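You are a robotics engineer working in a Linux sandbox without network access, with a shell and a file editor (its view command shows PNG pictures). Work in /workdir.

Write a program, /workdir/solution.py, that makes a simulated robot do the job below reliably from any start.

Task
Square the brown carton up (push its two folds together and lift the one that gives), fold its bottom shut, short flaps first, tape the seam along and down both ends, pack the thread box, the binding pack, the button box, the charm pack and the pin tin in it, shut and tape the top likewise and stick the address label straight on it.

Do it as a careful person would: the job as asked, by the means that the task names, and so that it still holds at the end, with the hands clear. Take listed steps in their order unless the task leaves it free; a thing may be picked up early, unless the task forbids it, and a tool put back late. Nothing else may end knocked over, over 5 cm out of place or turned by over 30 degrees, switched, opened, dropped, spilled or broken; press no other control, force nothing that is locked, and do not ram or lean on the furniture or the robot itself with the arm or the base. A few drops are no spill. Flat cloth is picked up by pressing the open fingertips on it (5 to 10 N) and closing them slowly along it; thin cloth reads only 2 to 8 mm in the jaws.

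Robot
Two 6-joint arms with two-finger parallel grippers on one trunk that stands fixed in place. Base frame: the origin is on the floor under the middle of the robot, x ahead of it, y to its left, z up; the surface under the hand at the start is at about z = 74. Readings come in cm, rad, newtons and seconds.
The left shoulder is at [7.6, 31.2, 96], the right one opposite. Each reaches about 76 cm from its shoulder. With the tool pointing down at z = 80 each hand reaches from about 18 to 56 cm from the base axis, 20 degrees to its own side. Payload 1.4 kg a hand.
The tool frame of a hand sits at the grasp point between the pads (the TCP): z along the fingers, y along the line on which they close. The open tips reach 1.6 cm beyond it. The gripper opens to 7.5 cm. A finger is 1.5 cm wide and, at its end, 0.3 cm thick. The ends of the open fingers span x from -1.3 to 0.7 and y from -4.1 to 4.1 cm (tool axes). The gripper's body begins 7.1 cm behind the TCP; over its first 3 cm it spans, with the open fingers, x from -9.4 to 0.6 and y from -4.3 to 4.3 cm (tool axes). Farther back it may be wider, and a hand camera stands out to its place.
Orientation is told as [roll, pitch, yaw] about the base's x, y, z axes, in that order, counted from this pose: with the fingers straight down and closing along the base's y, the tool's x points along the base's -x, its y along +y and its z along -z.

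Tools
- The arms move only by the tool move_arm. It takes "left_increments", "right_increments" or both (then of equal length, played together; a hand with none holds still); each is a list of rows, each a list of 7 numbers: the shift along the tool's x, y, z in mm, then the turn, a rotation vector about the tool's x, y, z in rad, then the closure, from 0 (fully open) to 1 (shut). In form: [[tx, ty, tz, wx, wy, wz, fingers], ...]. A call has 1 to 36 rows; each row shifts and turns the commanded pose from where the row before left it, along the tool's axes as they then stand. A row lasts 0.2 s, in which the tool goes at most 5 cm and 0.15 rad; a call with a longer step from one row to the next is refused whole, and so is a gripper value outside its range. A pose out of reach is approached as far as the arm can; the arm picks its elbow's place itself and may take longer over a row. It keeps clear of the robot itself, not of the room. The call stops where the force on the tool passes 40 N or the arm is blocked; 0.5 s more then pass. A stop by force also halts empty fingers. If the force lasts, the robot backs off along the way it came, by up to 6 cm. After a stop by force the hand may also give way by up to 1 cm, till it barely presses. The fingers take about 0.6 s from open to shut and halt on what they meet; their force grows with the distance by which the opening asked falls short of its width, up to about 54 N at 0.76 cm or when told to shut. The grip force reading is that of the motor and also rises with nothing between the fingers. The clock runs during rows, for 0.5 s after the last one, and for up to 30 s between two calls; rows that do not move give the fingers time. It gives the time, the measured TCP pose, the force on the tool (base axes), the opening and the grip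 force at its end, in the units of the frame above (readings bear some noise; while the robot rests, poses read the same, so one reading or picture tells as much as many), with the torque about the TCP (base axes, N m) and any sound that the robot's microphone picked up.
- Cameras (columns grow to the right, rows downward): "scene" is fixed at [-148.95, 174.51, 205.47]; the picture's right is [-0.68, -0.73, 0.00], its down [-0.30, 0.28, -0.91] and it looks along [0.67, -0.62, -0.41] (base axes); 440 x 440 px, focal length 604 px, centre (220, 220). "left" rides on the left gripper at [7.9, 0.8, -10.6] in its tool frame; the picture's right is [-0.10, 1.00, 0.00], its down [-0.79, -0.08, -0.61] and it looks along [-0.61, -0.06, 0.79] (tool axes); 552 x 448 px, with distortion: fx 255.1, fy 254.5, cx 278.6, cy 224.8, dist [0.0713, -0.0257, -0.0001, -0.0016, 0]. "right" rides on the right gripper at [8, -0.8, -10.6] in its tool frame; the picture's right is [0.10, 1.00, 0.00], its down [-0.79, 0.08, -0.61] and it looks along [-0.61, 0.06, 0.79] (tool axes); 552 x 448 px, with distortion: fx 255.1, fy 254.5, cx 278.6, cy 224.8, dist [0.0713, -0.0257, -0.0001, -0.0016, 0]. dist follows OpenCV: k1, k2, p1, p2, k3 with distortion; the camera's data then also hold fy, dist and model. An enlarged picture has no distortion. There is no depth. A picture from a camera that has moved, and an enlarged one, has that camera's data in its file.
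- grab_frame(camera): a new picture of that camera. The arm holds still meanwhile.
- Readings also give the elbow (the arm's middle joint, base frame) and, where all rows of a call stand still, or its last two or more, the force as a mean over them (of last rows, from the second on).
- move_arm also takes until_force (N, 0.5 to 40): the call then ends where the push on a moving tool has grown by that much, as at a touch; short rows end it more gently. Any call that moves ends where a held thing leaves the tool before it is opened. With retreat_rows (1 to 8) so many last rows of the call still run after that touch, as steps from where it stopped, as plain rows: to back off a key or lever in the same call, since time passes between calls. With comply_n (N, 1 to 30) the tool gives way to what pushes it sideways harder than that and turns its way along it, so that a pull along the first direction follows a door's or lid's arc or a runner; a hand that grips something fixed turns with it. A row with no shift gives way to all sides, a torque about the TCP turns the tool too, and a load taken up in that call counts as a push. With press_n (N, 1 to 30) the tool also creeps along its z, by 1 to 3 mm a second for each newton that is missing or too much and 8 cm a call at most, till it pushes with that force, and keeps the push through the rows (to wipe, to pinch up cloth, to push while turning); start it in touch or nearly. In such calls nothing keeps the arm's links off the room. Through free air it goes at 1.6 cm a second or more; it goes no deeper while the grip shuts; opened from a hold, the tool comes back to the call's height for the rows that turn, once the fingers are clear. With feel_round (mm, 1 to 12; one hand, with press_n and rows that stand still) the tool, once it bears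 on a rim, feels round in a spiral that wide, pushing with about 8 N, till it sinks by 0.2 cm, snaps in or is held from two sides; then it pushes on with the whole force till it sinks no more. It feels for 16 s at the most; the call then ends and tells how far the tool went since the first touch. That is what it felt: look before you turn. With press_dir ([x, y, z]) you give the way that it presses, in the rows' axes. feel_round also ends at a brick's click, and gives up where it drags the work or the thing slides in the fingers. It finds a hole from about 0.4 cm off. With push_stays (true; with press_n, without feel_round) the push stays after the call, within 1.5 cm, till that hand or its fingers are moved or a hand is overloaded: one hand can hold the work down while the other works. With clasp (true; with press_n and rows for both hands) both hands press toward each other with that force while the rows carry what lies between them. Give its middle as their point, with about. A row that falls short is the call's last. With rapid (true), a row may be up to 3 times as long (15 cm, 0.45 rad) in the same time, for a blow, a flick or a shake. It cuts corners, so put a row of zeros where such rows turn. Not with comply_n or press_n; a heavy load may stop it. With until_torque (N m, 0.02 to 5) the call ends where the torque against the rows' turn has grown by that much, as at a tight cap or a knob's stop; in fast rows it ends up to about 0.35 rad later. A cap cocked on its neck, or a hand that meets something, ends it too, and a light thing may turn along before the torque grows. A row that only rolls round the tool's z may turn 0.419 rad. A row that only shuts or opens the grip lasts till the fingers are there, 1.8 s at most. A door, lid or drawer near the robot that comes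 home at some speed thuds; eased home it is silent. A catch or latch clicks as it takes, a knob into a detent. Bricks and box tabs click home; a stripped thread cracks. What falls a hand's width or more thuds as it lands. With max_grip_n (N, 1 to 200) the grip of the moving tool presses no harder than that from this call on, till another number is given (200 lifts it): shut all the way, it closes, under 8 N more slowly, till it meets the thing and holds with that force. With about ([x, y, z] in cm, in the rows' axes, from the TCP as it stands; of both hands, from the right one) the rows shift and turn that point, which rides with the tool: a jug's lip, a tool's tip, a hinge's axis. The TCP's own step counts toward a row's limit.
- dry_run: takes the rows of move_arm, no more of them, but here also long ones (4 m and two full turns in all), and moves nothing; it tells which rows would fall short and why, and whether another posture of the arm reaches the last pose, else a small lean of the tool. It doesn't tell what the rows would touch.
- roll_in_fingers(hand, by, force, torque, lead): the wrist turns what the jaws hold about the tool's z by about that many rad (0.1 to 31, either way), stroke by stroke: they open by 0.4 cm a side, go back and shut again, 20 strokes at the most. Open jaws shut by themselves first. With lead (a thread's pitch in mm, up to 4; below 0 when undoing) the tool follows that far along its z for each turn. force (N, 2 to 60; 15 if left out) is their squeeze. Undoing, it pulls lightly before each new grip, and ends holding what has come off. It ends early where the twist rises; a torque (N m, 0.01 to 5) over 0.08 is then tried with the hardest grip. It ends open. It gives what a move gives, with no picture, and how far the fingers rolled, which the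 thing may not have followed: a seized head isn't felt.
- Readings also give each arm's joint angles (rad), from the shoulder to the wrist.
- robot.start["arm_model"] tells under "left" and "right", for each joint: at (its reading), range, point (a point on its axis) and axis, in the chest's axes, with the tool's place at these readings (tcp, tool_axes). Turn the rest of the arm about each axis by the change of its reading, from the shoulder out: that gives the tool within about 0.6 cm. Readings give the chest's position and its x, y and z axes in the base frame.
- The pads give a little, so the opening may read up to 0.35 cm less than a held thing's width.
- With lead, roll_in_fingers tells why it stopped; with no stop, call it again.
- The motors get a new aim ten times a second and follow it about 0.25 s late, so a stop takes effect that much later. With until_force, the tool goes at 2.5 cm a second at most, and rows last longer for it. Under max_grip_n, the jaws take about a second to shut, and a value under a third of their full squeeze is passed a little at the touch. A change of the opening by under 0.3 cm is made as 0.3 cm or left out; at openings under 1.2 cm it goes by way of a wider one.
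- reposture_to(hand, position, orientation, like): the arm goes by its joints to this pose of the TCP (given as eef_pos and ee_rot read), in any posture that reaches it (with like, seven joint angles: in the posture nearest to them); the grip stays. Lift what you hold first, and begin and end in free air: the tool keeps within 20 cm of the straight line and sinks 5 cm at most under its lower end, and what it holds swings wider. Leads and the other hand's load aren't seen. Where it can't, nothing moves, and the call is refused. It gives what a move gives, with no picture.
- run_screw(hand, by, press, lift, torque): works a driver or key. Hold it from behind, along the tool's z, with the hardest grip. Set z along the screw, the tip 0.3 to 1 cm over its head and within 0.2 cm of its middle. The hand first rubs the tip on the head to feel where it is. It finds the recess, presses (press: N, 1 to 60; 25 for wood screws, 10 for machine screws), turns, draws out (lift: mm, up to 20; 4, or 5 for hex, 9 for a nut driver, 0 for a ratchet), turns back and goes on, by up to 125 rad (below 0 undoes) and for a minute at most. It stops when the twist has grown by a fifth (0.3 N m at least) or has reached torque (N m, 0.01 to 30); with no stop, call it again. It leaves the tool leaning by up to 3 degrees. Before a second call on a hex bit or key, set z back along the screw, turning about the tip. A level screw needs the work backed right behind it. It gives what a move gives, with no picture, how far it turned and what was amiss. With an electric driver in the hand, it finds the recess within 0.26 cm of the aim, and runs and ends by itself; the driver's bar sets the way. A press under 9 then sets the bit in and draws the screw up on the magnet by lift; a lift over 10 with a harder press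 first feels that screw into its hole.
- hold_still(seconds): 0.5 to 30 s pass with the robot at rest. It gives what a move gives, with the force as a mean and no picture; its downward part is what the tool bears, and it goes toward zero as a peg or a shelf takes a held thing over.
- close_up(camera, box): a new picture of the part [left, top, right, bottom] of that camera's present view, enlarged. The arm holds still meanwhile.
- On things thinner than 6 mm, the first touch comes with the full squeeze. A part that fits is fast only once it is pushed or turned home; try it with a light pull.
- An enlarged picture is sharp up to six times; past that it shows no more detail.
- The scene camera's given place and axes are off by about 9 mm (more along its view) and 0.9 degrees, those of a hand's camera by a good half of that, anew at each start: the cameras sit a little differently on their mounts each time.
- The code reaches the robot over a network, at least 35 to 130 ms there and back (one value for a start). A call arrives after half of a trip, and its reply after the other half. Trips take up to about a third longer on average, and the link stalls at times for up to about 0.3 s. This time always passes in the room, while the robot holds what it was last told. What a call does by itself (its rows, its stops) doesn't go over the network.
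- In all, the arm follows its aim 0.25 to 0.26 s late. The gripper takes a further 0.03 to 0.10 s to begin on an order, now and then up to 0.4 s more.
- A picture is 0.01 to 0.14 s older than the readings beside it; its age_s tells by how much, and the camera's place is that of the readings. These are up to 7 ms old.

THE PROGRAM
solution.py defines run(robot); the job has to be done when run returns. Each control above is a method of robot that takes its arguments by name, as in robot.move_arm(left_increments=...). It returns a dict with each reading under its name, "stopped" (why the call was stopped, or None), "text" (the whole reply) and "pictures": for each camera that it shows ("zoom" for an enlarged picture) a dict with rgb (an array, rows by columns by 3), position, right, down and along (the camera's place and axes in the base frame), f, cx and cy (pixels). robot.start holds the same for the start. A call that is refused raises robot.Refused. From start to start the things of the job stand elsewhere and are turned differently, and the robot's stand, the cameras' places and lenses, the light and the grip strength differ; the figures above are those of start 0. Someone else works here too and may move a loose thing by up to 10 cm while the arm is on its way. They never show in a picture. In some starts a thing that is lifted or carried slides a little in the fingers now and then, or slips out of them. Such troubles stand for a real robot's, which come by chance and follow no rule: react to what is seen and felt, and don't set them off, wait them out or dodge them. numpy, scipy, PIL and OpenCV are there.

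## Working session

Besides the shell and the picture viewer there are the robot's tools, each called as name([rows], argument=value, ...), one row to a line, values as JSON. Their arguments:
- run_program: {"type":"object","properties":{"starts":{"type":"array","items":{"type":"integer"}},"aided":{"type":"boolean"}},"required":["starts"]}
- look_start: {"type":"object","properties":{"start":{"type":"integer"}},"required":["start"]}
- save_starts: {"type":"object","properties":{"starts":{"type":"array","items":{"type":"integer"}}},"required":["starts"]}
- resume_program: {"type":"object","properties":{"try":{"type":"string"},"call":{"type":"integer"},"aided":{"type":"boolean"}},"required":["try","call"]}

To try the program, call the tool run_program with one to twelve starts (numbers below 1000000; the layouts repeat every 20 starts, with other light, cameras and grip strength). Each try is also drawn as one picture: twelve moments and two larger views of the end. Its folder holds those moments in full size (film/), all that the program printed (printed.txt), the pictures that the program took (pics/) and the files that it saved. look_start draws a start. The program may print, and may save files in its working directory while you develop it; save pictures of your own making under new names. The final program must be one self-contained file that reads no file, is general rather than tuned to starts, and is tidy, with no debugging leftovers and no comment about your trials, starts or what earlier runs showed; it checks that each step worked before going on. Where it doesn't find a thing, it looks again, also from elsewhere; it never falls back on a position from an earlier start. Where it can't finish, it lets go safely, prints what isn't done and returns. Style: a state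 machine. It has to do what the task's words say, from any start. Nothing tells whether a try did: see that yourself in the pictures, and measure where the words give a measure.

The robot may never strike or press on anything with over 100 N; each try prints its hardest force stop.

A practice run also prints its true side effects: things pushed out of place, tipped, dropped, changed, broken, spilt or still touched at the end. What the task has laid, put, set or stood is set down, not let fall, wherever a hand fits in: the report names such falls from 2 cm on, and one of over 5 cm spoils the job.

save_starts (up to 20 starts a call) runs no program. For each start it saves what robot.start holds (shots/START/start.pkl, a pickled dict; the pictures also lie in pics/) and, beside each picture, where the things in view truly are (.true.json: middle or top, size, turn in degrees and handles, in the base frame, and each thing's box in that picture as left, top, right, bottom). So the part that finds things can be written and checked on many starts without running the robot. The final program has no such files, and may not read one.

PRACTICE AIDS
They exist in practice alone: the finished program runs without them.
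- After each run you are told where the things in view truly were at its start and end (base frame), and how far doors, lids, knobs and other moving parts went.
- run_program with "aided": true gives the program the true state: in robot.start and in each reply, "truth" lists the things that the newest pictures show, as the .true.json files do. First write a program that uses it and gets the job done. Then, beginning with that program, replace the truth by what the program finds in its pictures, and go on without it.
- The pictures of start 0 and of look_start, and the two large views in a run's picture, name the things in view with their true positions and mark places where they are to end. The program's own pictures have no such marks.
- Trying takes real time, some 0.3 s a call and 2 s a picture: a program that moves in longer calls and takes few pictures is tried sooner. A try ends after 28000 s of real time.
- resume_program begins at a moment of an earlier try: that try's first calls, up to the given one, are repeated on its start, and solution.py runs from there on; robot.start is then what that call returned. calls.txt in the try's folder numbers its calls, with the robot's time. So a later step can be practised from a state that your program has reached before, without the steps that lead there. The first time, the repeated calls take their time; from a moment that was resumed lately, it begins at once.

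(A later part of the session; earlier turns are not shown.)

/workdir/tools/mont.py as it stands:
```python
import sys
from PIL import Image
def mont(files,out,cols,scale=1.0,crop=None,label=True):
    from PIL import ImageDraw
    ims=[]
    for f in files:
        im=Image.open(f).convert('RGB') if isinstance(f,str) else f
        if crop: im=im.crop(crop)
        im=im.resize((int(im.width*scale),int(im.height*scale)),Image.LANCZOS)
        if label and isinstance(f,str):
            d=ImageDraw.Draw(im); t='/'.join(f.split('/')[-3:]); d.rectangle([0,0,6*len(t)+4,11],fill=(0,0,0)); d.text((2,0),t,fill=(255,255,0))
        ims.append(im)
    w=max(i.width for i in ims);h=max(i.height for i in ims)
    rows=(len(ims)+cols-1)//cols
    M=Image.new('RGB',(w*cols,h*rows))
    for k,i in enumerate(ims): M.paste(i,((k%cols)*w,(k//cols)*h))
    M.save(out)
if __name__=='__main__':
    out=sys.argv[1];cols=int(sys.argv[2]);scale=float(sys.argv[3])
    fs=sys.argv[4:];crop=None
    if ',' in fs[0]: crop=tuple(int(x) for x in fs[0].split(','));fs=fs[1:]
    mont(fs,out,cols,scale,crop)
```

```bash
cd /workdir; cat exp/common.py; cat exp/dev.py; cat tools/b.sh tools/last.sh
```

```text
SURVEY=[(33,28,96,0,0,0),(38,16,92,-45,5,10),(46,22,93,-70,15,-10),(45,36,89,-10,5,-20),(36,42,88,50,15,10),(30,32,90,60,25,-20),(32,20,95,10,0,-10)]
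def setup(robot):
    rig=Rig(Spy(robot)); rig.scene_pic=robot.start['pictures']['scene']; views=[]
    for x,y,z,yaw,pitch,roll in SURVEY:
        rig.move({a:pose((x,y*a.side-(8 if a.side<0 else 0),z),hand_axes(yaw*a.side,pitch,roll*a.side)) for a in rig.arms},speed=22,spin=40)
        if not DRY: views+=[rig.look(a) for a in rig.arms]
    print('cal',rig.calibration.solve(views),rig.calibration.mat,[np.degrees(a.offsets) for a in rig.arms])
    for a in rig.arms: a.goal=a.now()
    rig.things={'feeder':[block(np.eye(4),(13,12,7.6),(62,-31,77.8))],'items':[block(np.eye(4),(23,20,3.7),(47,21,75.85))],'gun':[block(np.eye(4),(30.7,12.5,5.8),(44.9,-47,76.9))]}
    return rig
def see(rig,tag,centre=None,size=24):
    shot(rig,tag,centre,size); state(rig,tag)
def brief(rig,tag,centre=None,size=24):
    shot(rig,tag,centre,size); T=things(rig); s=f'[{rig.robot.n} t={rig.robot.last["time_s"]}] {tag}:'
    for n in ('brown carton','red tape gun'):
        if n in T: s+=f' {n.split()[-1]} {T[n]["centre"]} yaw {T[n]["yaw"]} tilt {T[n]["tilt"]};'
    s+=' '+' '.join(''.join(w[0] for w in n.split()[2:])+'='+str(int(t['now'])) for n,t in sorted(T.items()) if 'now' in t)
    for a in rig.arms:
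        d=a.now(); s+=f' |{a.name[0]} e{(d[:3,3]-a.goal[:3,3]).round(1)} F{a.force.round(0)} o{a.opening}'
    print(s)
def snap(rig,arm,tag):
    if DRY: return
    v=rig.look(arm); SHOT[0]+=1; os.makedirs('h',exist_ok=True); cv2.imwrite(f'h/{SHOT[0]:02d}_{tag}.png',v.rgb[...,::-1]); return v
def zoom(rig,arm,tag,point,size):
    if DRY: return
    v=snap(rig,arm,tag); uv=v.project(np.array(point,float)); h=max(40,v.focal[0]*size/np.linalg.norm(point-v.eye)); uv=np.clip(uv,h,v.size-h)
    z=View(rig.robot.close_up(camera=arm.name,box=[int(uv[0]-h),int(uv[1]-h),int(uv[0]+h),int(uv[1]+h)])['pictures']['zoom'])
    z.camera=v.camera@inverse(v.told)@z.told
    cv2.imwrite(f'h/{SHOT[0]:02d}_{tag}_z.png',z.rgb[...,::-1]); keep(z,tag+'_z'); keep(v,tag); return z
def keep(v,tag):
    os.makedirs('k',exist_ok=True); pickle.dump({k:x for k,x in v.__dict__.items() if k!='arm'},open(f'k/{tag}.pkl','wb'))
def hands(rig): return ' '.join(f'{a.name[0]}:{a.now()[:3,3]}' for a in rig.arms)
def true_frame(rig,guess):
    """frame of the carton from the truth, with the axes nearest to the guess's"""
    if DRY: return guess
    T=things(rig)['brown carton']; c=np.array(T['centre']); u=about(Z,T['yaw'])@X; best=None
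    for sg in(1,-1):
        n=about(u,sg*T['tilt'])@Z; A=np.array([u,n,np.cross(u,n)]).T
        for F in(np.eye(3),np.diag([1.,-1,-1]),np.diag([-1.,-1,1]),np.diag([-1.,1,-1])):
            K=pose(c+8.175*n,A@F); d=gap(K,guess); d=d[0]+10*d[1]
            if best is None or d<best[0]: best=(d,K)
    return best[1]
def square(rig):
    L,R=rig.arms
    aL=hand_axes(0,0,-45);aR=hand_axes(0,0,0);tl=(-.1,0,1.6);tr=(-.1,0,0.6);x=39.5
    rig.move({L:[Way(tool_at((x,5,80),aL,tl),0),tool_at((x,4.3,74.2),aL,tl)],R:[Way(tool_at((x,-37.5,84),aR,tl),0),tool_at((x,-37.5,74.2),aR,tl)]})
    def at(th,f,roll=0,steep=None,tr=tr):
        t=np.radians(th);fold=np.array([x,-20.2-15.9*np.cos(t),74.4+15.9*np.sin(t)]);left=np.array([x,3.2,74.2]);d=unit(fold-left)
        dr=d if steep is None else np.array([0,-np.cos(np.radians(steep)),np.sin(np.radians(steep))])
        return {L:Way(tool_at(left,aL,tl),push=d*(1,1,0)*f-Z*2,point=tl),R:Way(tool_at(fold,hand_axes(0,min(th*.27,-roll,33),roll),tr),push=-dr*f,point=tr)}
    rig.move(together([at(th,f,tr=(-.1,0,1.1)) for th,f in((2,3),(5,16),(8,20),(12,18),(20,13))]),speed=4,spin=10)
    rig.move(together([at(th,f,r) for th,f,r in((30,9,0),(45,6,-10),(60,5,-20),(75,4,-30),(90,4,-40))]+[at(97,6,-45,70)]),speed=6,spin=20)
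    rig.move({L:[shifted(L.goal,(0,5,6)),shifted(L.goal,(0,22,16))]})
    rig.move({R:[at(th,f,r,80)[R] for th,f,r in((105,6,-45),(120,5,-40),(135,4,-35))]},speed=6,spin=20); rig.robot.hold_still(seconds=6)
    rig.move({R:[at(th,f,-40,80)[R] for th,f in((120,1),(100,0),(85,0))]},speed=6,spin=20)
    rig.move({R:shifted(R.goal,(0,-5,6))})
A=(41,-9,88)
def clasp(rig,fr,f,across,clear=0,along=34):
    return {arm:touch(fr,(arm.side*(11.85+clear-.03*f),0,0),lean_axes(fr,along*arm.side,across,-90),(-arm.side*f,0,0),0) for arm in rig.arms}
def flip(rig,a,b,foot,peak,f=7,tag='',s0=48,s1=-18):
    """a, b: level frames whose origin is the middle of the clasp at the start and the end; foot: how far the landing edge lies before b"""
    rig.go(clasp(rig,a,0,s0,2.5)); rig.things.pop('carton')
    rig.move(together([clasp(rig,a,0,s0),clasp(rig,a,f,s0)]),speed=5)
    def arc(t):
        h=b[2,3]-TABLE; t=np.radians(t); return b@pose((0,h*np.sin(t)+foot*(1-np.cos(t)),h*(np.cos(t)-1)+foot*np.sin(t)+.2))
    over=arc(20); over[2,3]=peak
    rig.move(together([clasp(rig,shifted(a,2*Z),f,s0),clasp(rig,over,f,s1+25),clasp(rig,over,f,s1)]),speed=7,spin=20,rest=2)
    if tag: brief(rig,tag,b[:3,3],28)
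    rig.move(together([clasp(rig,arc(20),f,s1),clasp(rig,arc(10),f,s1+3),clasp(rig,arc(0),f*.8,s1+6),clasp(rig,b,0,s1+6),clasp(rig,b,0,s1+8,2)]),speed=4)
def flip1(rig):
    K=true_frame(rig,pose((39.5,-8.5,82.4),np.array([Y,-Z,-X]).T)); a=level(K)@pose((0,3.4,0)); rig.things['carton']=carton_blocks(K)
    flip(rig,a,flat_pose(A[0],A[1],90.5,A[2]),8.35,94,tag='hang')
    return true_frame(rig,flat_pose(A[0],A[1],87.1,A[2]))
def carry(rig,K,to,blocks,f=12):
    rig.things['carton']=blocks; a=level(K)@pose((0,0,2)); b=flat_pose(to[0],to[1],a[2,3],to[2])
    rig.go(clasp(rig,a,0,42,2.5)); rig.things.pop('carton')
    rig.move(together([clasp(rig,*p) for p in((a,0,42,0),(a,f,42,0),(shifted(a,Z),f,42,0),(shifted(b,Z),f,42,0),(shifted(b,-.2*Z),f/2,42,0),(b,0,42,0),(b,0,42,2))]),speed=5,spin=15)
    return true_frame(rig,b@pose((0,0,-2)))
def couple(rig,K,to,blocks,z=-2):
    a=level(K); b=flat_pose(to[0],to[1],a[2,3],to[2]); sg=np.sign(wrap(heading(b)-heading(a)))
    def at(fr,clear,f=0): return {arm:touch(fr,(arm.side*(12.1+clear),arm.side*sg*5.5,z),lean_axes(fr,33*arm.side,0 if arm.side>0 else 42,-90),(-arm.side*f,0,0),0) for arm in rig.arms}
    rig.things['carton']=blocks; rig.go(at(a,2.5)); rig.things.pop('carton')
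    rig.move(together([at(a,0)]+[at(between(a,b,s),0,1.5) for s in(.25,.5,.75,1)]+[at(b,2.5)]),speed=5,spin=15)
    return true_frame(rig,b)
def flap_point(out,ang,r,off=.4):
    short=abs(out[0])>.5; hinge,half=(SHORT_HINGE,11.675) if short else (LONG_HINGE,8.175); a=np.radians(ang)
    return out*(half-r*np.sin(a)+off*np.cos(a))+Z*(hinge+r*np.cos(a)+off*np.sin(a))
def flap_force(out,ang,r,share=1):
    M=28 if abs(out[0])>.5 else 42; a=np.radians(ang)
    return -(out*np.cos(a)+Z*np.sin(a))*M/r*min(1,ang/15+.1)*share
def shorts(rig,K,log=False,hold=6,under=0,most=135):
    L,R=rig.arms; P={L:((36,-14,-90),(3,-5,-88)),R:((-16,30,-46),(-1,2,-80))}
    def at(ang,r,off=.4,share=1): return {a:touch(K,flap_point(a.side*X,ang,r,off)+3.8*Y,lean_axes(K,*mix(*P[a],ang/135)),flap_force(a.side*X,ang,r,share),0) for a in rig.arms}
    rig.things['carton']=carton_blocks(K,0,0,under); rig.go(at(0,6.5,2.5,0)); rig.things.pop('carton')
    for g in(((0,6.5),(10,6.5),(22,6.5)),((45,6.3),(68,6.1)),((90,5.8),(108,5.6),(most,5.5))):
        rig.insist([at(*s) for s in g],most=3,tries=1,speed=6)
        if log: brief(rig,f'sh{g[-1][0]}',K[:3,3],28)
    rig.robot.hold_still(seconds=hold)
    rig.move(together([at(110,5.6,.4,.4),at(88,5.8,.4,0),at(80,5.8,3,0)]),speed=8)
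    if log: brief(rig,'shorts',K[:3,3],28)
def longs(rig,K,log=False,under=0):
    L,R=rig.arms; P={L:((26,-40,148),(24,2,148)),R:((2,32,-162),(0,5,-162))}; STOP={L:(22,-35,148),R:(10,44,155)}
    st=((0,6.8),(8,6.8),(18,6.8),(30,6.8),(45,6.7),(60,6.6),(75,6.3),(91,5.9))
    for mover,stopper,s,h,other in((L,R,0,LONG_HINGE+3.5,0),(R,L,0,4.2,52)):
        out=-mover.side*Y
        def at(ang,r,off=.4,share=1):
            f=flap_force(out,ang,r,share); a=np.radians(ang); f=f-.3*np.linalg.norm(f)*np.cos(a)*(Z*np.cos(a)-out*np.sin(a))
            return touch(K,flap_point(out,ang,r,off)+s*X,lean_axes(K,*mix(*P[mover],ang/90)),f,0)
        def stop(off,f): return touch(K,-out*(WIDTH/2+.25+off)+s*X+h*Z,lean_axes(K,*STOP[stopper]),out*f-.2*f*Z,0)
        b=carton_blocks(K,85,0,under); b[3]=flap_block(K,-Y,Z,other,22.7); rig.things['carton']=b
        rig.go({mover:at(0,6.8,2,0),stopper:stop(2,0)}); rig.things.pop('carton')
        steps=[{mover:at(a,r),stopper:stop(0,-flap_force(out,a,r)@out*.85)} for a,r in st]
        if log>1:
            m0=rig.move
            def mv(*a,**k): r=m0(*a,**k); brief(rig,'f%s'%mover.name[0],K[:3,3],28) if rig.robot.n%3==0 else print('     ',[(x.miss().round(1),x.push.round(1)) for x in rig.arms]); return r
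            rig.move=mv
        rig.insist(steps,speed=6)
        if log>1: rig.move=m0
        rig.robot.hold_still(seconds=3)
        rig.move({stopper:stop(2,0),mover:[at(*p) for p in((70,6,.4,.3),(50,6,.4,0),(45,6,3,0))]},speed=8)
        if log: brief(rig,'longs',K[:3,3],28)
def true_gun(rig,guess):
    if DRY: return guess
    rig.look(rig.right); t=things(rig).get('red tape gun'); print('gun',t and (t['centre'],t['yaw'])); return flat_pose(*t['centre'],t['yaw']) if t else guess
def take_gun(rig,G,grip):
    R=rig.right; rig.things['gun']=gun_blocks(G); g=G@grip
    rig.go({R:Way(g@pose((0,0,-6)),4.5)}); rig.move({R:g},speed=8); rig.grip({R:0}); rig.things.pop('gun')
    R.load=(GUN_WEIGHT,apply(inverse(grip),GUN_BALANCE)); R.cargo=carried(inverse(grip),GUN_SPHERES); R.flex=FLEX+np.radians([0,0,0,0,0,1.5])
    rig.move({R:shifted(g,5*Z)},speed=6)
def lay_gun(rig,G,grip):
    R=rig.right; g=G@grip
    rig.go({R:shifted(g,4*Z)},speed=18); rig.move({R:shifted(g,.1*Z)},speed=4); R.load=None; R.flex=FLEX; R.cargo=np.zeros((0,4)); rig.move({R:g}); rig.grip({R:4.5})
    rig.move({R:g@pose((0,0,-6))}); rig.things['gun']=gun_blocks(G)
HOME=flat_pose(44.9,-47,76.9,0); PARK=flat_pose(38,-55,76.9,40)
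def straddle(rig,K,s,along=25):
    L=rig.left; ax=lean_axes(K,along,0,180)
    rig.go({L:touch(K,(s,0,LID+8),ax,opening=7.5)})
    rig.move({L:[touch(K,(s,0,LID+h),ax,(0,0,-f),o) for h,f,o in((4,0,7.5),(3,8,7),(1.5,14,6),(.3,20,5))]},speed=4)
def roll(K,s,h,tilt,fs=0,fz=0): return Way(gun_over(K,s,h,tilt)@BACKHAND,None,K[:3,:3]@(fs,0,fz),apply(inverse(BACKHAND),ROLLER))
def by_flap(rig,K,to,blocks,far=13.1,log=False):
    L=rig.left; grip=pose((3,-8.175,LONG_HINGE+6),lean_axes(np.eye(4),55,0,180)); lying=K[2,2]<.5
    edge=K@pose((0,8.35,-far)); tipped=lambda t: edge@pose(axes=about(X,t))@inverse(edge)@K
    t0=22 if lying else 0; ax=(tipped(t0)@grip)[:3,:3]; at=lambda t: pose((tipped(t)@grip)[:3,3],ax)
    rig.things['carton']=blocks; rig.go({L:Way(at(0)@pose((0,0,-5.5)),4)}); rig.things.pop('carton')
    rig.move({L:at(0)},speed=6)
    if log: brief(rig,'around',K[:3,3],28)
    if lying: rig.move({L:[Way(at(t),o) for t,o in((0,2.4),(8,1.9),(16,1.3),(22,1.2))]},speed=6)
    rig.grip({L:0}); a=tipped(t0); L.load=(1.3,apply(inverse(grip),(0,0,0)))
    if log: brief(rig,'pinched',K[:3,3],28)
    def on(s,lift):
        F=between(a,to,s); F[2,3]=TABLE+far*abs(F[2,2])+8.35*abs(F[2,1])+lift; return F@grip
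    rig.move({L:[on(0,1.5)]+[on(s,2) for s in(.25,.5,.75,1)]},speed=8,spin=22,rest=2)
    if log: brief(rig,'hang',K[:3,3],28)
    rig.move({L:on(1,0)},speed=3); L.load=None; rig.grip({L:3.5}); rig.move({L:[on(1,0)@pose((0,0,-5.5)),Way(shifted(on(1,0)@pose((0,0,-6.5)),4*Z),0)]})
    shot(rig,'set',to[:3,3],28); return true_frame(rig,to)
A=(40,-9.5,90)
def roller(rig,K): return apply(inverse(K)@rig.right.now()@inverse(BACKHAND),ROLLER)
def run_roller(rig,K,steps,normal=None,force=0,extra=None,log=True):
    R=rig.right; extra=np.zeros(3) if extra is None else extra
    for s,h,tilt in steps:
        w=roll(K,s,h,tilt); way=unit(apply(w.tool,w.point)-apply(R.goal,w.point)+1e-9)
        n=np.zeros(3) if normal is None else K[:3,:3]@normal
        for _ in range(3):
            r=rig.move({R:Way(w.tool,None,n*force+extra,w.point)},speed=4,spin=20); miss=R.miss(); miss-=n*(n@miss); behind=miss@way
            extra=extra+.7*R.effort(miss-way*min(behind,0)*.5); extra/=max(1,np.linalg.norm(extra)/6)
            if log: print('    roll',np.round((s,h,tilt),1),roller(rig,K).round(1),'extra',(K[:3,:3].T@extra).round(1),'F',(K[:3,:3].T@R.force).round(0),R.opening)
            if np.linalg.norm(miss)>3: raise Trouble('roller off')
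            if behind<.5: break
    return extra
def tape(rig,K,log=True):
    L,R=rig.arms; E=LENGTH/2+1.2; T=LID+1.2; c=K[:3,3]+5*Z; b=lambda t,c=c,s=20: log and brief(rig,t,c,s)
    if 'carton' in rig.things: rig.go({R:roll(K,-E-2.5,LID-6.5,96)},speed=15); rig.things.pop('carton'); checkpoint(rig,'before',K=K)
    rig.move({R:[roll(K,-E,LID-6.5,96),roll(K,-E,LID-6.5,96,7)]},speed=3,rest=3); print('wall',roller(rig,K))
    x=run_roller(rig,K,[(-E,LID-h,96) for h in(4.5,2.5,1.2)],X,7,1.5*Z)
    x=run_roller(rig,K,[(-E,LID-.9,96)],X,1,x)
    x=run_roller(rig,K,[(-E,T,95),(-9.8,T,92)],None,0,x*.5); b('corner')
    x=run_roller(rig,K,[(-9,T,90),(-7,T,88),(-4.5,T,84)],-Z,11,x*(1,1,0)); b('top'); checkpoint(rig,'top',K=K)
    rig.move({L:[Way(L.goal),shifted(L.goal,K[:3,:3]@(3,-3,4))]},speed=6)
    ax=lean_axes(K,16,-47,173); rig.go({L:touch(K,(1.8,-6.3,LID+3),ax,opening=0)}); rig.move({L:[touch(K,(1.8,-6.3,LID+.4),ax,(0,0,-f)) for f in(0,18)]},speed=4)
    x=run_roller(rig,K,[(-1.5,T,76),(1.5,T,68),(4.5,T,59),(7.5,T,51),(10,T,45)],-Z,9,K[:3,:3]@(1.3,0,0)); b('near')
    x=run_roller(rig,K,[(10.6,T,45)],-Z,1,x*.5)
    x=run_roller(rig,K,[(E+.5,T-.2,43),(E+.5,LID-.8,42)],None,0,x); c=apply(K,(E,0,0))
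    x=run_roller(rig,K,[(E,LID-h,42) for h in(2,4.2,6.4)],-X,6,-1.5*Z); b('down',c,14)
    for t in(47,52,57,62,67,72):
        reach=max(1.2,-(apply(gun_over(np.eye(4),0,0,t),(13,-2.6,0)))[0])
        w=roll(K,LENGTH/2+reach,LID-6.4,t,-6); w.push=w.push+x; r=rig.move({R:w},speed=3,spin=15); print(t,roller(rig,K))
        if 'snap' in r['text']: break
    rig.move({R:roll(K,E+4,LID-6,58)},speed=3); b('off',c,14)
    rig.move({L:[Way(L.goal),shifted(L.goal,(0,5,6))]},speed=6); b('end'); checkpoint(rig,'end',K=K)
def eye_pose(rig,arm,eye,target,spin=0):
    """tool pose whose camera sits at eye and looks at target"""
    best=None
    along=unit([-.3,-.06*arm.side,.95]); d=unit(np.array(target,float)-eye)
    for sp in range(0,360,10):
        A=Rotation.align_vectors([d],[along])[0].as_matrix(); A=about(d,sp)@A; T=tool_at(eye,A,(8,.8*arm.side,-10.6)); m=min(arm.solve(T)[1]*10,rig.clearance(arm,T,0)/2)
        if best is None or m>best[0]: best=(m,T)
    print('eye',best[0]); return best[1]

def tumble(rig,K,log=True,f=8):
    L,R=rig.arms; a=K@pose((0,5,.8)); b=flat_pose(41.5,-8.5,TABLE+13.35,90); foot=13.9
    def at(fr,f,al,ar,clear=0): return {arm:touch(fr,(arm.side*(11.85+clear),0,0),lean_axes(fr,along*arm.side,across,-90),(-arm.side*f,0,0),0) for arm,along,across in((L,30,al),(R,22,ar))}
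    def arc(t):
        h=13.35; t=np.radians(t); return b@pose((0,h*np.sin(t)+foot*(1-np.cos(t)),h*(np.cos(t)-1)+foot*np.sin(t)+.2))
    rig.things['carton']=carton_blocks(K,90,90); rig.go(at(a,0,30,42,2.5)); rig.things.pop('carton')
    rig.move(together([at(a,0,30,42),at(a,f,30,42)]),speed=5); c=b[:3,3]
    if log: brief(rig,'clasp',c,28)
    over=arc(22); over[2,3]=94.5; mid=between(a,over,.5); mid[2,3]=94.3
    rig.move(together([at(shifted(a,3*Z),f,30,42),at(mid,f,25,30)]),speed=7,spin=20,rest=2)
    if log: brief(rig,'mid',c,28)
    rig.move(together([at(over,f,10,10),at(over,f,-12,-12)]),speed=7,spin=20,rest=2)
    if log: brief(rig,'hang',c,28)
    rig.move(together([at(arc(t),g,s,s) for t,g,s in((25,f,-12),(12,f,-12),(0,f*.8,-10))]),speed=4)
    if log: brief(rig,'landed',c,28)
    rig.move(together([at(b,0,-10,-10),at(b,0,-5,-5,2.5)]),speed=4)
    shot(rig,'laid',c,28)
    return true_frame(rig,pose((40.7,-8.5,82.35),np.array([Y,-Z,-X]).T))
TOPS=(42.8,-7.2,150)
GOODS={'thread box':((9.2,5,3.1),(1.6,3.4,0),3.3,15),'binding pack':((9.5,4.5,2),(1.5,-3.4,0),3.4,16),'button box':((6.8,4.2,2.6),(-7.3,3.4,0),-.8,33),'charm pack':((5.6,5.6,2.4),(-7,-3.2,0),-.5,33),'pin tin':((5.4,5.4,2.3),(-6.7,-3.2,2.4),0,33)}
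NOM={'thread box':(56,25),'binding pack':(47,25),'button box':(38,26),'charm pack':(53,14.3),'pin tin':(41,14.5)}
def pack(rig,K,log=True):
    L=rig.left; rig.things['items']=[block(np.eye(4),(26,20,.6),(47,20.5,74.3))]
    I={n:flat_pose(*NOM[n],74.6+GOODS[n][0][2]/2,-90) for n in GOODS}
    for n in GOODS: rig.things[n]=[block(I[n],GOODS[n][0])]
    for n,(size,slot,ahead,pitch) in GOODS.items():
        grip=tool_at((ahead,0,.45-size[2]/2+.45*np.sin(np.radians(pitch))),hand_axes(0,pitch,0),FINGERTIP); F=I[n]
        lean=0 if F[0,3]<50 else 8
        g=F@pose(axes=about(X,lean))@grip; g=shifted(g,Z*3.9*np.sin(np.radians(lean))*.6)
        rig.go({L:Way(shifted(g,7*Z),7.5)}); rig.things.pop(n); rig.move({L:g},speed=7); rig.grip({L:0},max_grip_n=30); print(n,'opening',L.opening,rig.robot.last.get('left_grasp_force'))
        half=np.array(size)/2; L.cargo=carried(inverse(grip),np.array([(a*(half[0]-1),b*(half[1]-1),1-half[2],1) for a in(-1,0,1) for b in(-1,1)]))
        rig.move({L:shifted(g,6*Z)},speed=8); print('   lifted F',L.force)
        def over(s,z,p): return pose((*apply(K,(s,0,0))[:2],z),K[:3,:3]@hand_axes(180,p,0))
        rig.go({L:over(-4,98.5,42)})
        roll=13*np.sign(slot[1]); floor=TABLE+2*CARD-K[2,3]
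        end=K@pose((slot[0],slot[1],floor+slot[2]+half[2]+half[1]*np.sin(np.radians(13))),about(X,roll)@about(Z,180))@grip
        low=shifted(end,2.8*Z+K[:3,:3]@((0,-.5*slot[1],0)))
        way=[over(-4.5,91,34),over(-4.3,85,29),between(over(-4.3,82,29),low,.6),shifted(end,2*Z),end]
        rig.move({L:way},speed=8,spin=25,rest=1)
        if log: print('   end miss',L.miss(),L.force)
        w=size[1]+1; rig.grip({L:w}); L.cargo=np.zeros((0,4))
        rig.move({L:[shifted(end,3*Z),Way(way[2],min(w,5.5)),Way(way[1],3),way[0],over(-4,98.5,42)]},speed=10,spin=25)
        if log: snap(rig,L,n.split()[0]); T=things(rig); print('   ',{m.split()[0]:(apply(inverse(K),T[m]['centre']).round(1).tolist(),round(wrap(T[m]['yaw']-heading(K),180)),T[m]['tilt']) for m in GOODS if m in T and T[m]['centre'][1]<8}, T.get('brown carton',{}).get('centre'))

# ======== dev helpers
import builtins, pickle, os
np.set_printoptions(precision=2, suppress=True, linewidth=220)
def print(*a):
    with open('log.txt', 'a') as f: builtins.print(*a, file=f)
class Spy:
    def __init__(s, robot):
        s._r = robot; s.start = robot.start; s.Refused = robot.Refused; s.n = 0; s.truth = robot.start.get('truth'); s.last = robot.start
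    def __getattr__(s, name):
        f = getattr(s._r, name)
        def call(**k):
            r = f(**k); s.n += 1
            if r.get('truth'): s.truth = r['truth']
            if 'time_s' in r: s.last = r
            for line in r['text'].split('\n'):
                if any(w in line for w in ('sound', 'heard', 'short', 'stopped', 'left the', 'slid')): print('   !', s.n, line[:250])
            return r
        return call
SHOT = [0]; DRY = False
def shot(rig, tag, centre=None, size=22):
    if DRY: return
    robot = rig.robot; v = View(robot.start['pictures']['scene'] if 'scene' in robot.start.get('pictures', {}) else rig.scene_pic)
    c = np.array(centre if centre is not None else (40, -10, 86.)); uv = v.project(c); h = max(37, v.focal[0] * size / np.linalg.norm(c - v.eye)); h = min(h, 220)
    uv = np.clip(uv, h, 440 - h)
    r = robot.close_up(camera='scene', box=[int(uv[0] - h), int(uv[1] - h), int(uv[0] + h), int(uv[1] + h)])
    SHOT[0] += 1; os.makedirs('s', exist_ok=True)
    cv2.imwrite(f's/{SHOT[0]:02d}_{tag}.png', r['pictures']['zoom']['rgb'][..., ::-1])
def things(rig): return {t['name']: t for t in (rig.robot.truth or [])}
def state(rig, tag=''):
    T = things(rig); s = f'[{rig.robot.n} t={rig.robot.last["time_s"]}] {tag}:'
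    for n in ('brown carton', 'red tape gun'):
        if n in T: s += f' {n.split()[-1]} {T[n]["centre"]} yaw {T[n]["yaw"]} tilt {T[n]["tilt"]};'
    s += ' ' + ' '.join(''.join(w[0] for w in n.split()[2:]).replace('f', 'F', 1 if 'front' in n else 0) + '=' + str(int(t['now'])) for n, t in sorted(T.items()) if 'now' in t)
    for a in rig.arms:
        d = a.now(); s += f'\n      {a.name[0]} at {d[:3,3]} err {d[:3,3]-a.goal[:3,3]} rot {np.degrees(turn_vector(d[:3,:3]@a.goal[:3,:3].T)).round(1)} F {a.force.round(1)} op {a.opening}'
    print(s)
_travel=Rig.travel
def travel_dev(self,arm,way,speed):
    ok=_travel(self,arm,way,speed)
    if not ok:
        def parts(tool):
            tool=arm.eased(tool,way.point); S=body(arm,tool,arm.opening)
            if S is None: return 'unreachable'
            o=self.other(arm); B=body(o,o.eased(o.goal,o.point),o.opening)
            return {k:round(float(distance_to_blocks(S,b)),1) for k,b in {**self.things,'room':FURNITURE}.items()},B is not None and round(float(distance_between(S,B)),1)
        print('   no way',arm.name,'from',parts(arm.goal),'to',parts(way.tool))
    return ok
Rig.travel=travel_dev
def checkpoint(rig,tag,**v):
    if DRY: return
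    st=dict(arms=[a.__dict__ for a in rig.arms],things=rig.things,mat=rig.calibration.mat,scene=rig.scene_pic|{'rgb':np.zeros((440,440,3),np.uint8)},v=v,n=rig.robot.n,truth=rig.robot.truth,pushes=None)
    pickle.dump(st,open(f'cp_{tag}.pkl','wb')); print('checkpoint',tag,'call',rig.robot.n)
def resume(robot):
    import base64,zlib
    st=pickle.loads(zlib.decompress(base64.b64decode(STATE))); rig=Rig.__new__(Rig); rig.robot=Spy(robot); rig.robot.n=st['n']; rig.robot.truth=st['truth']; rig.robot.last={'time_s':0}
    rig.left,rig.right=rig.arms=Arm.__new__(Arm),Arm.__new__(Arm)
    for a,d in zip(rig.arms,st['arms']): a.flex=FLEX; a.__dict__.update(d)
    rig.calibration=Calibration(rig.arms); rig.calibration.mat=st['mat']; rig.calibration.settled=True; rig.things=st['things']; rig.random=np.random.default_rng(0); rig.scene_pic=st['scene']
    if DRY: robot.cmd={a.name:a.command for a in rig.arms}; robot.op={a.name:a.opening for a in rig.arms}
    return rig,st['v']
#!/bin/bash
cd /workdir && python3 tools/build.py exp/common.py "$@" && python3 tools/dry.py > /tmp/dry.txt 2>&1; grep WARN /tmp/dry.txt | cut -c1-200 | tail -${N:-12}; grep -v WARN /tmp/dry.txt | grep -vE '^ +[~^]+$' | grep -E -A1 'in run|^Trouble|Error|dry ok' | cut -c1-220 | tail -5
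#!/bin/bash
# usage: last.sh [cols scale] : show log of the last run and montage of its shots
D=$(ls -td /workdir/runs/*/ | head -1); echo $D
cut -c1-260 $D/log.txt | ${FILTER:-cat}; tail -5 $D/printed.txt
ls $D/s/*.png >/dev/null 2>&1 && python3 /workdir/tools/mont.py /workdir/v/a.png ${1:-5} ${2:-0.8} $(ls $D/s/*.png)
```

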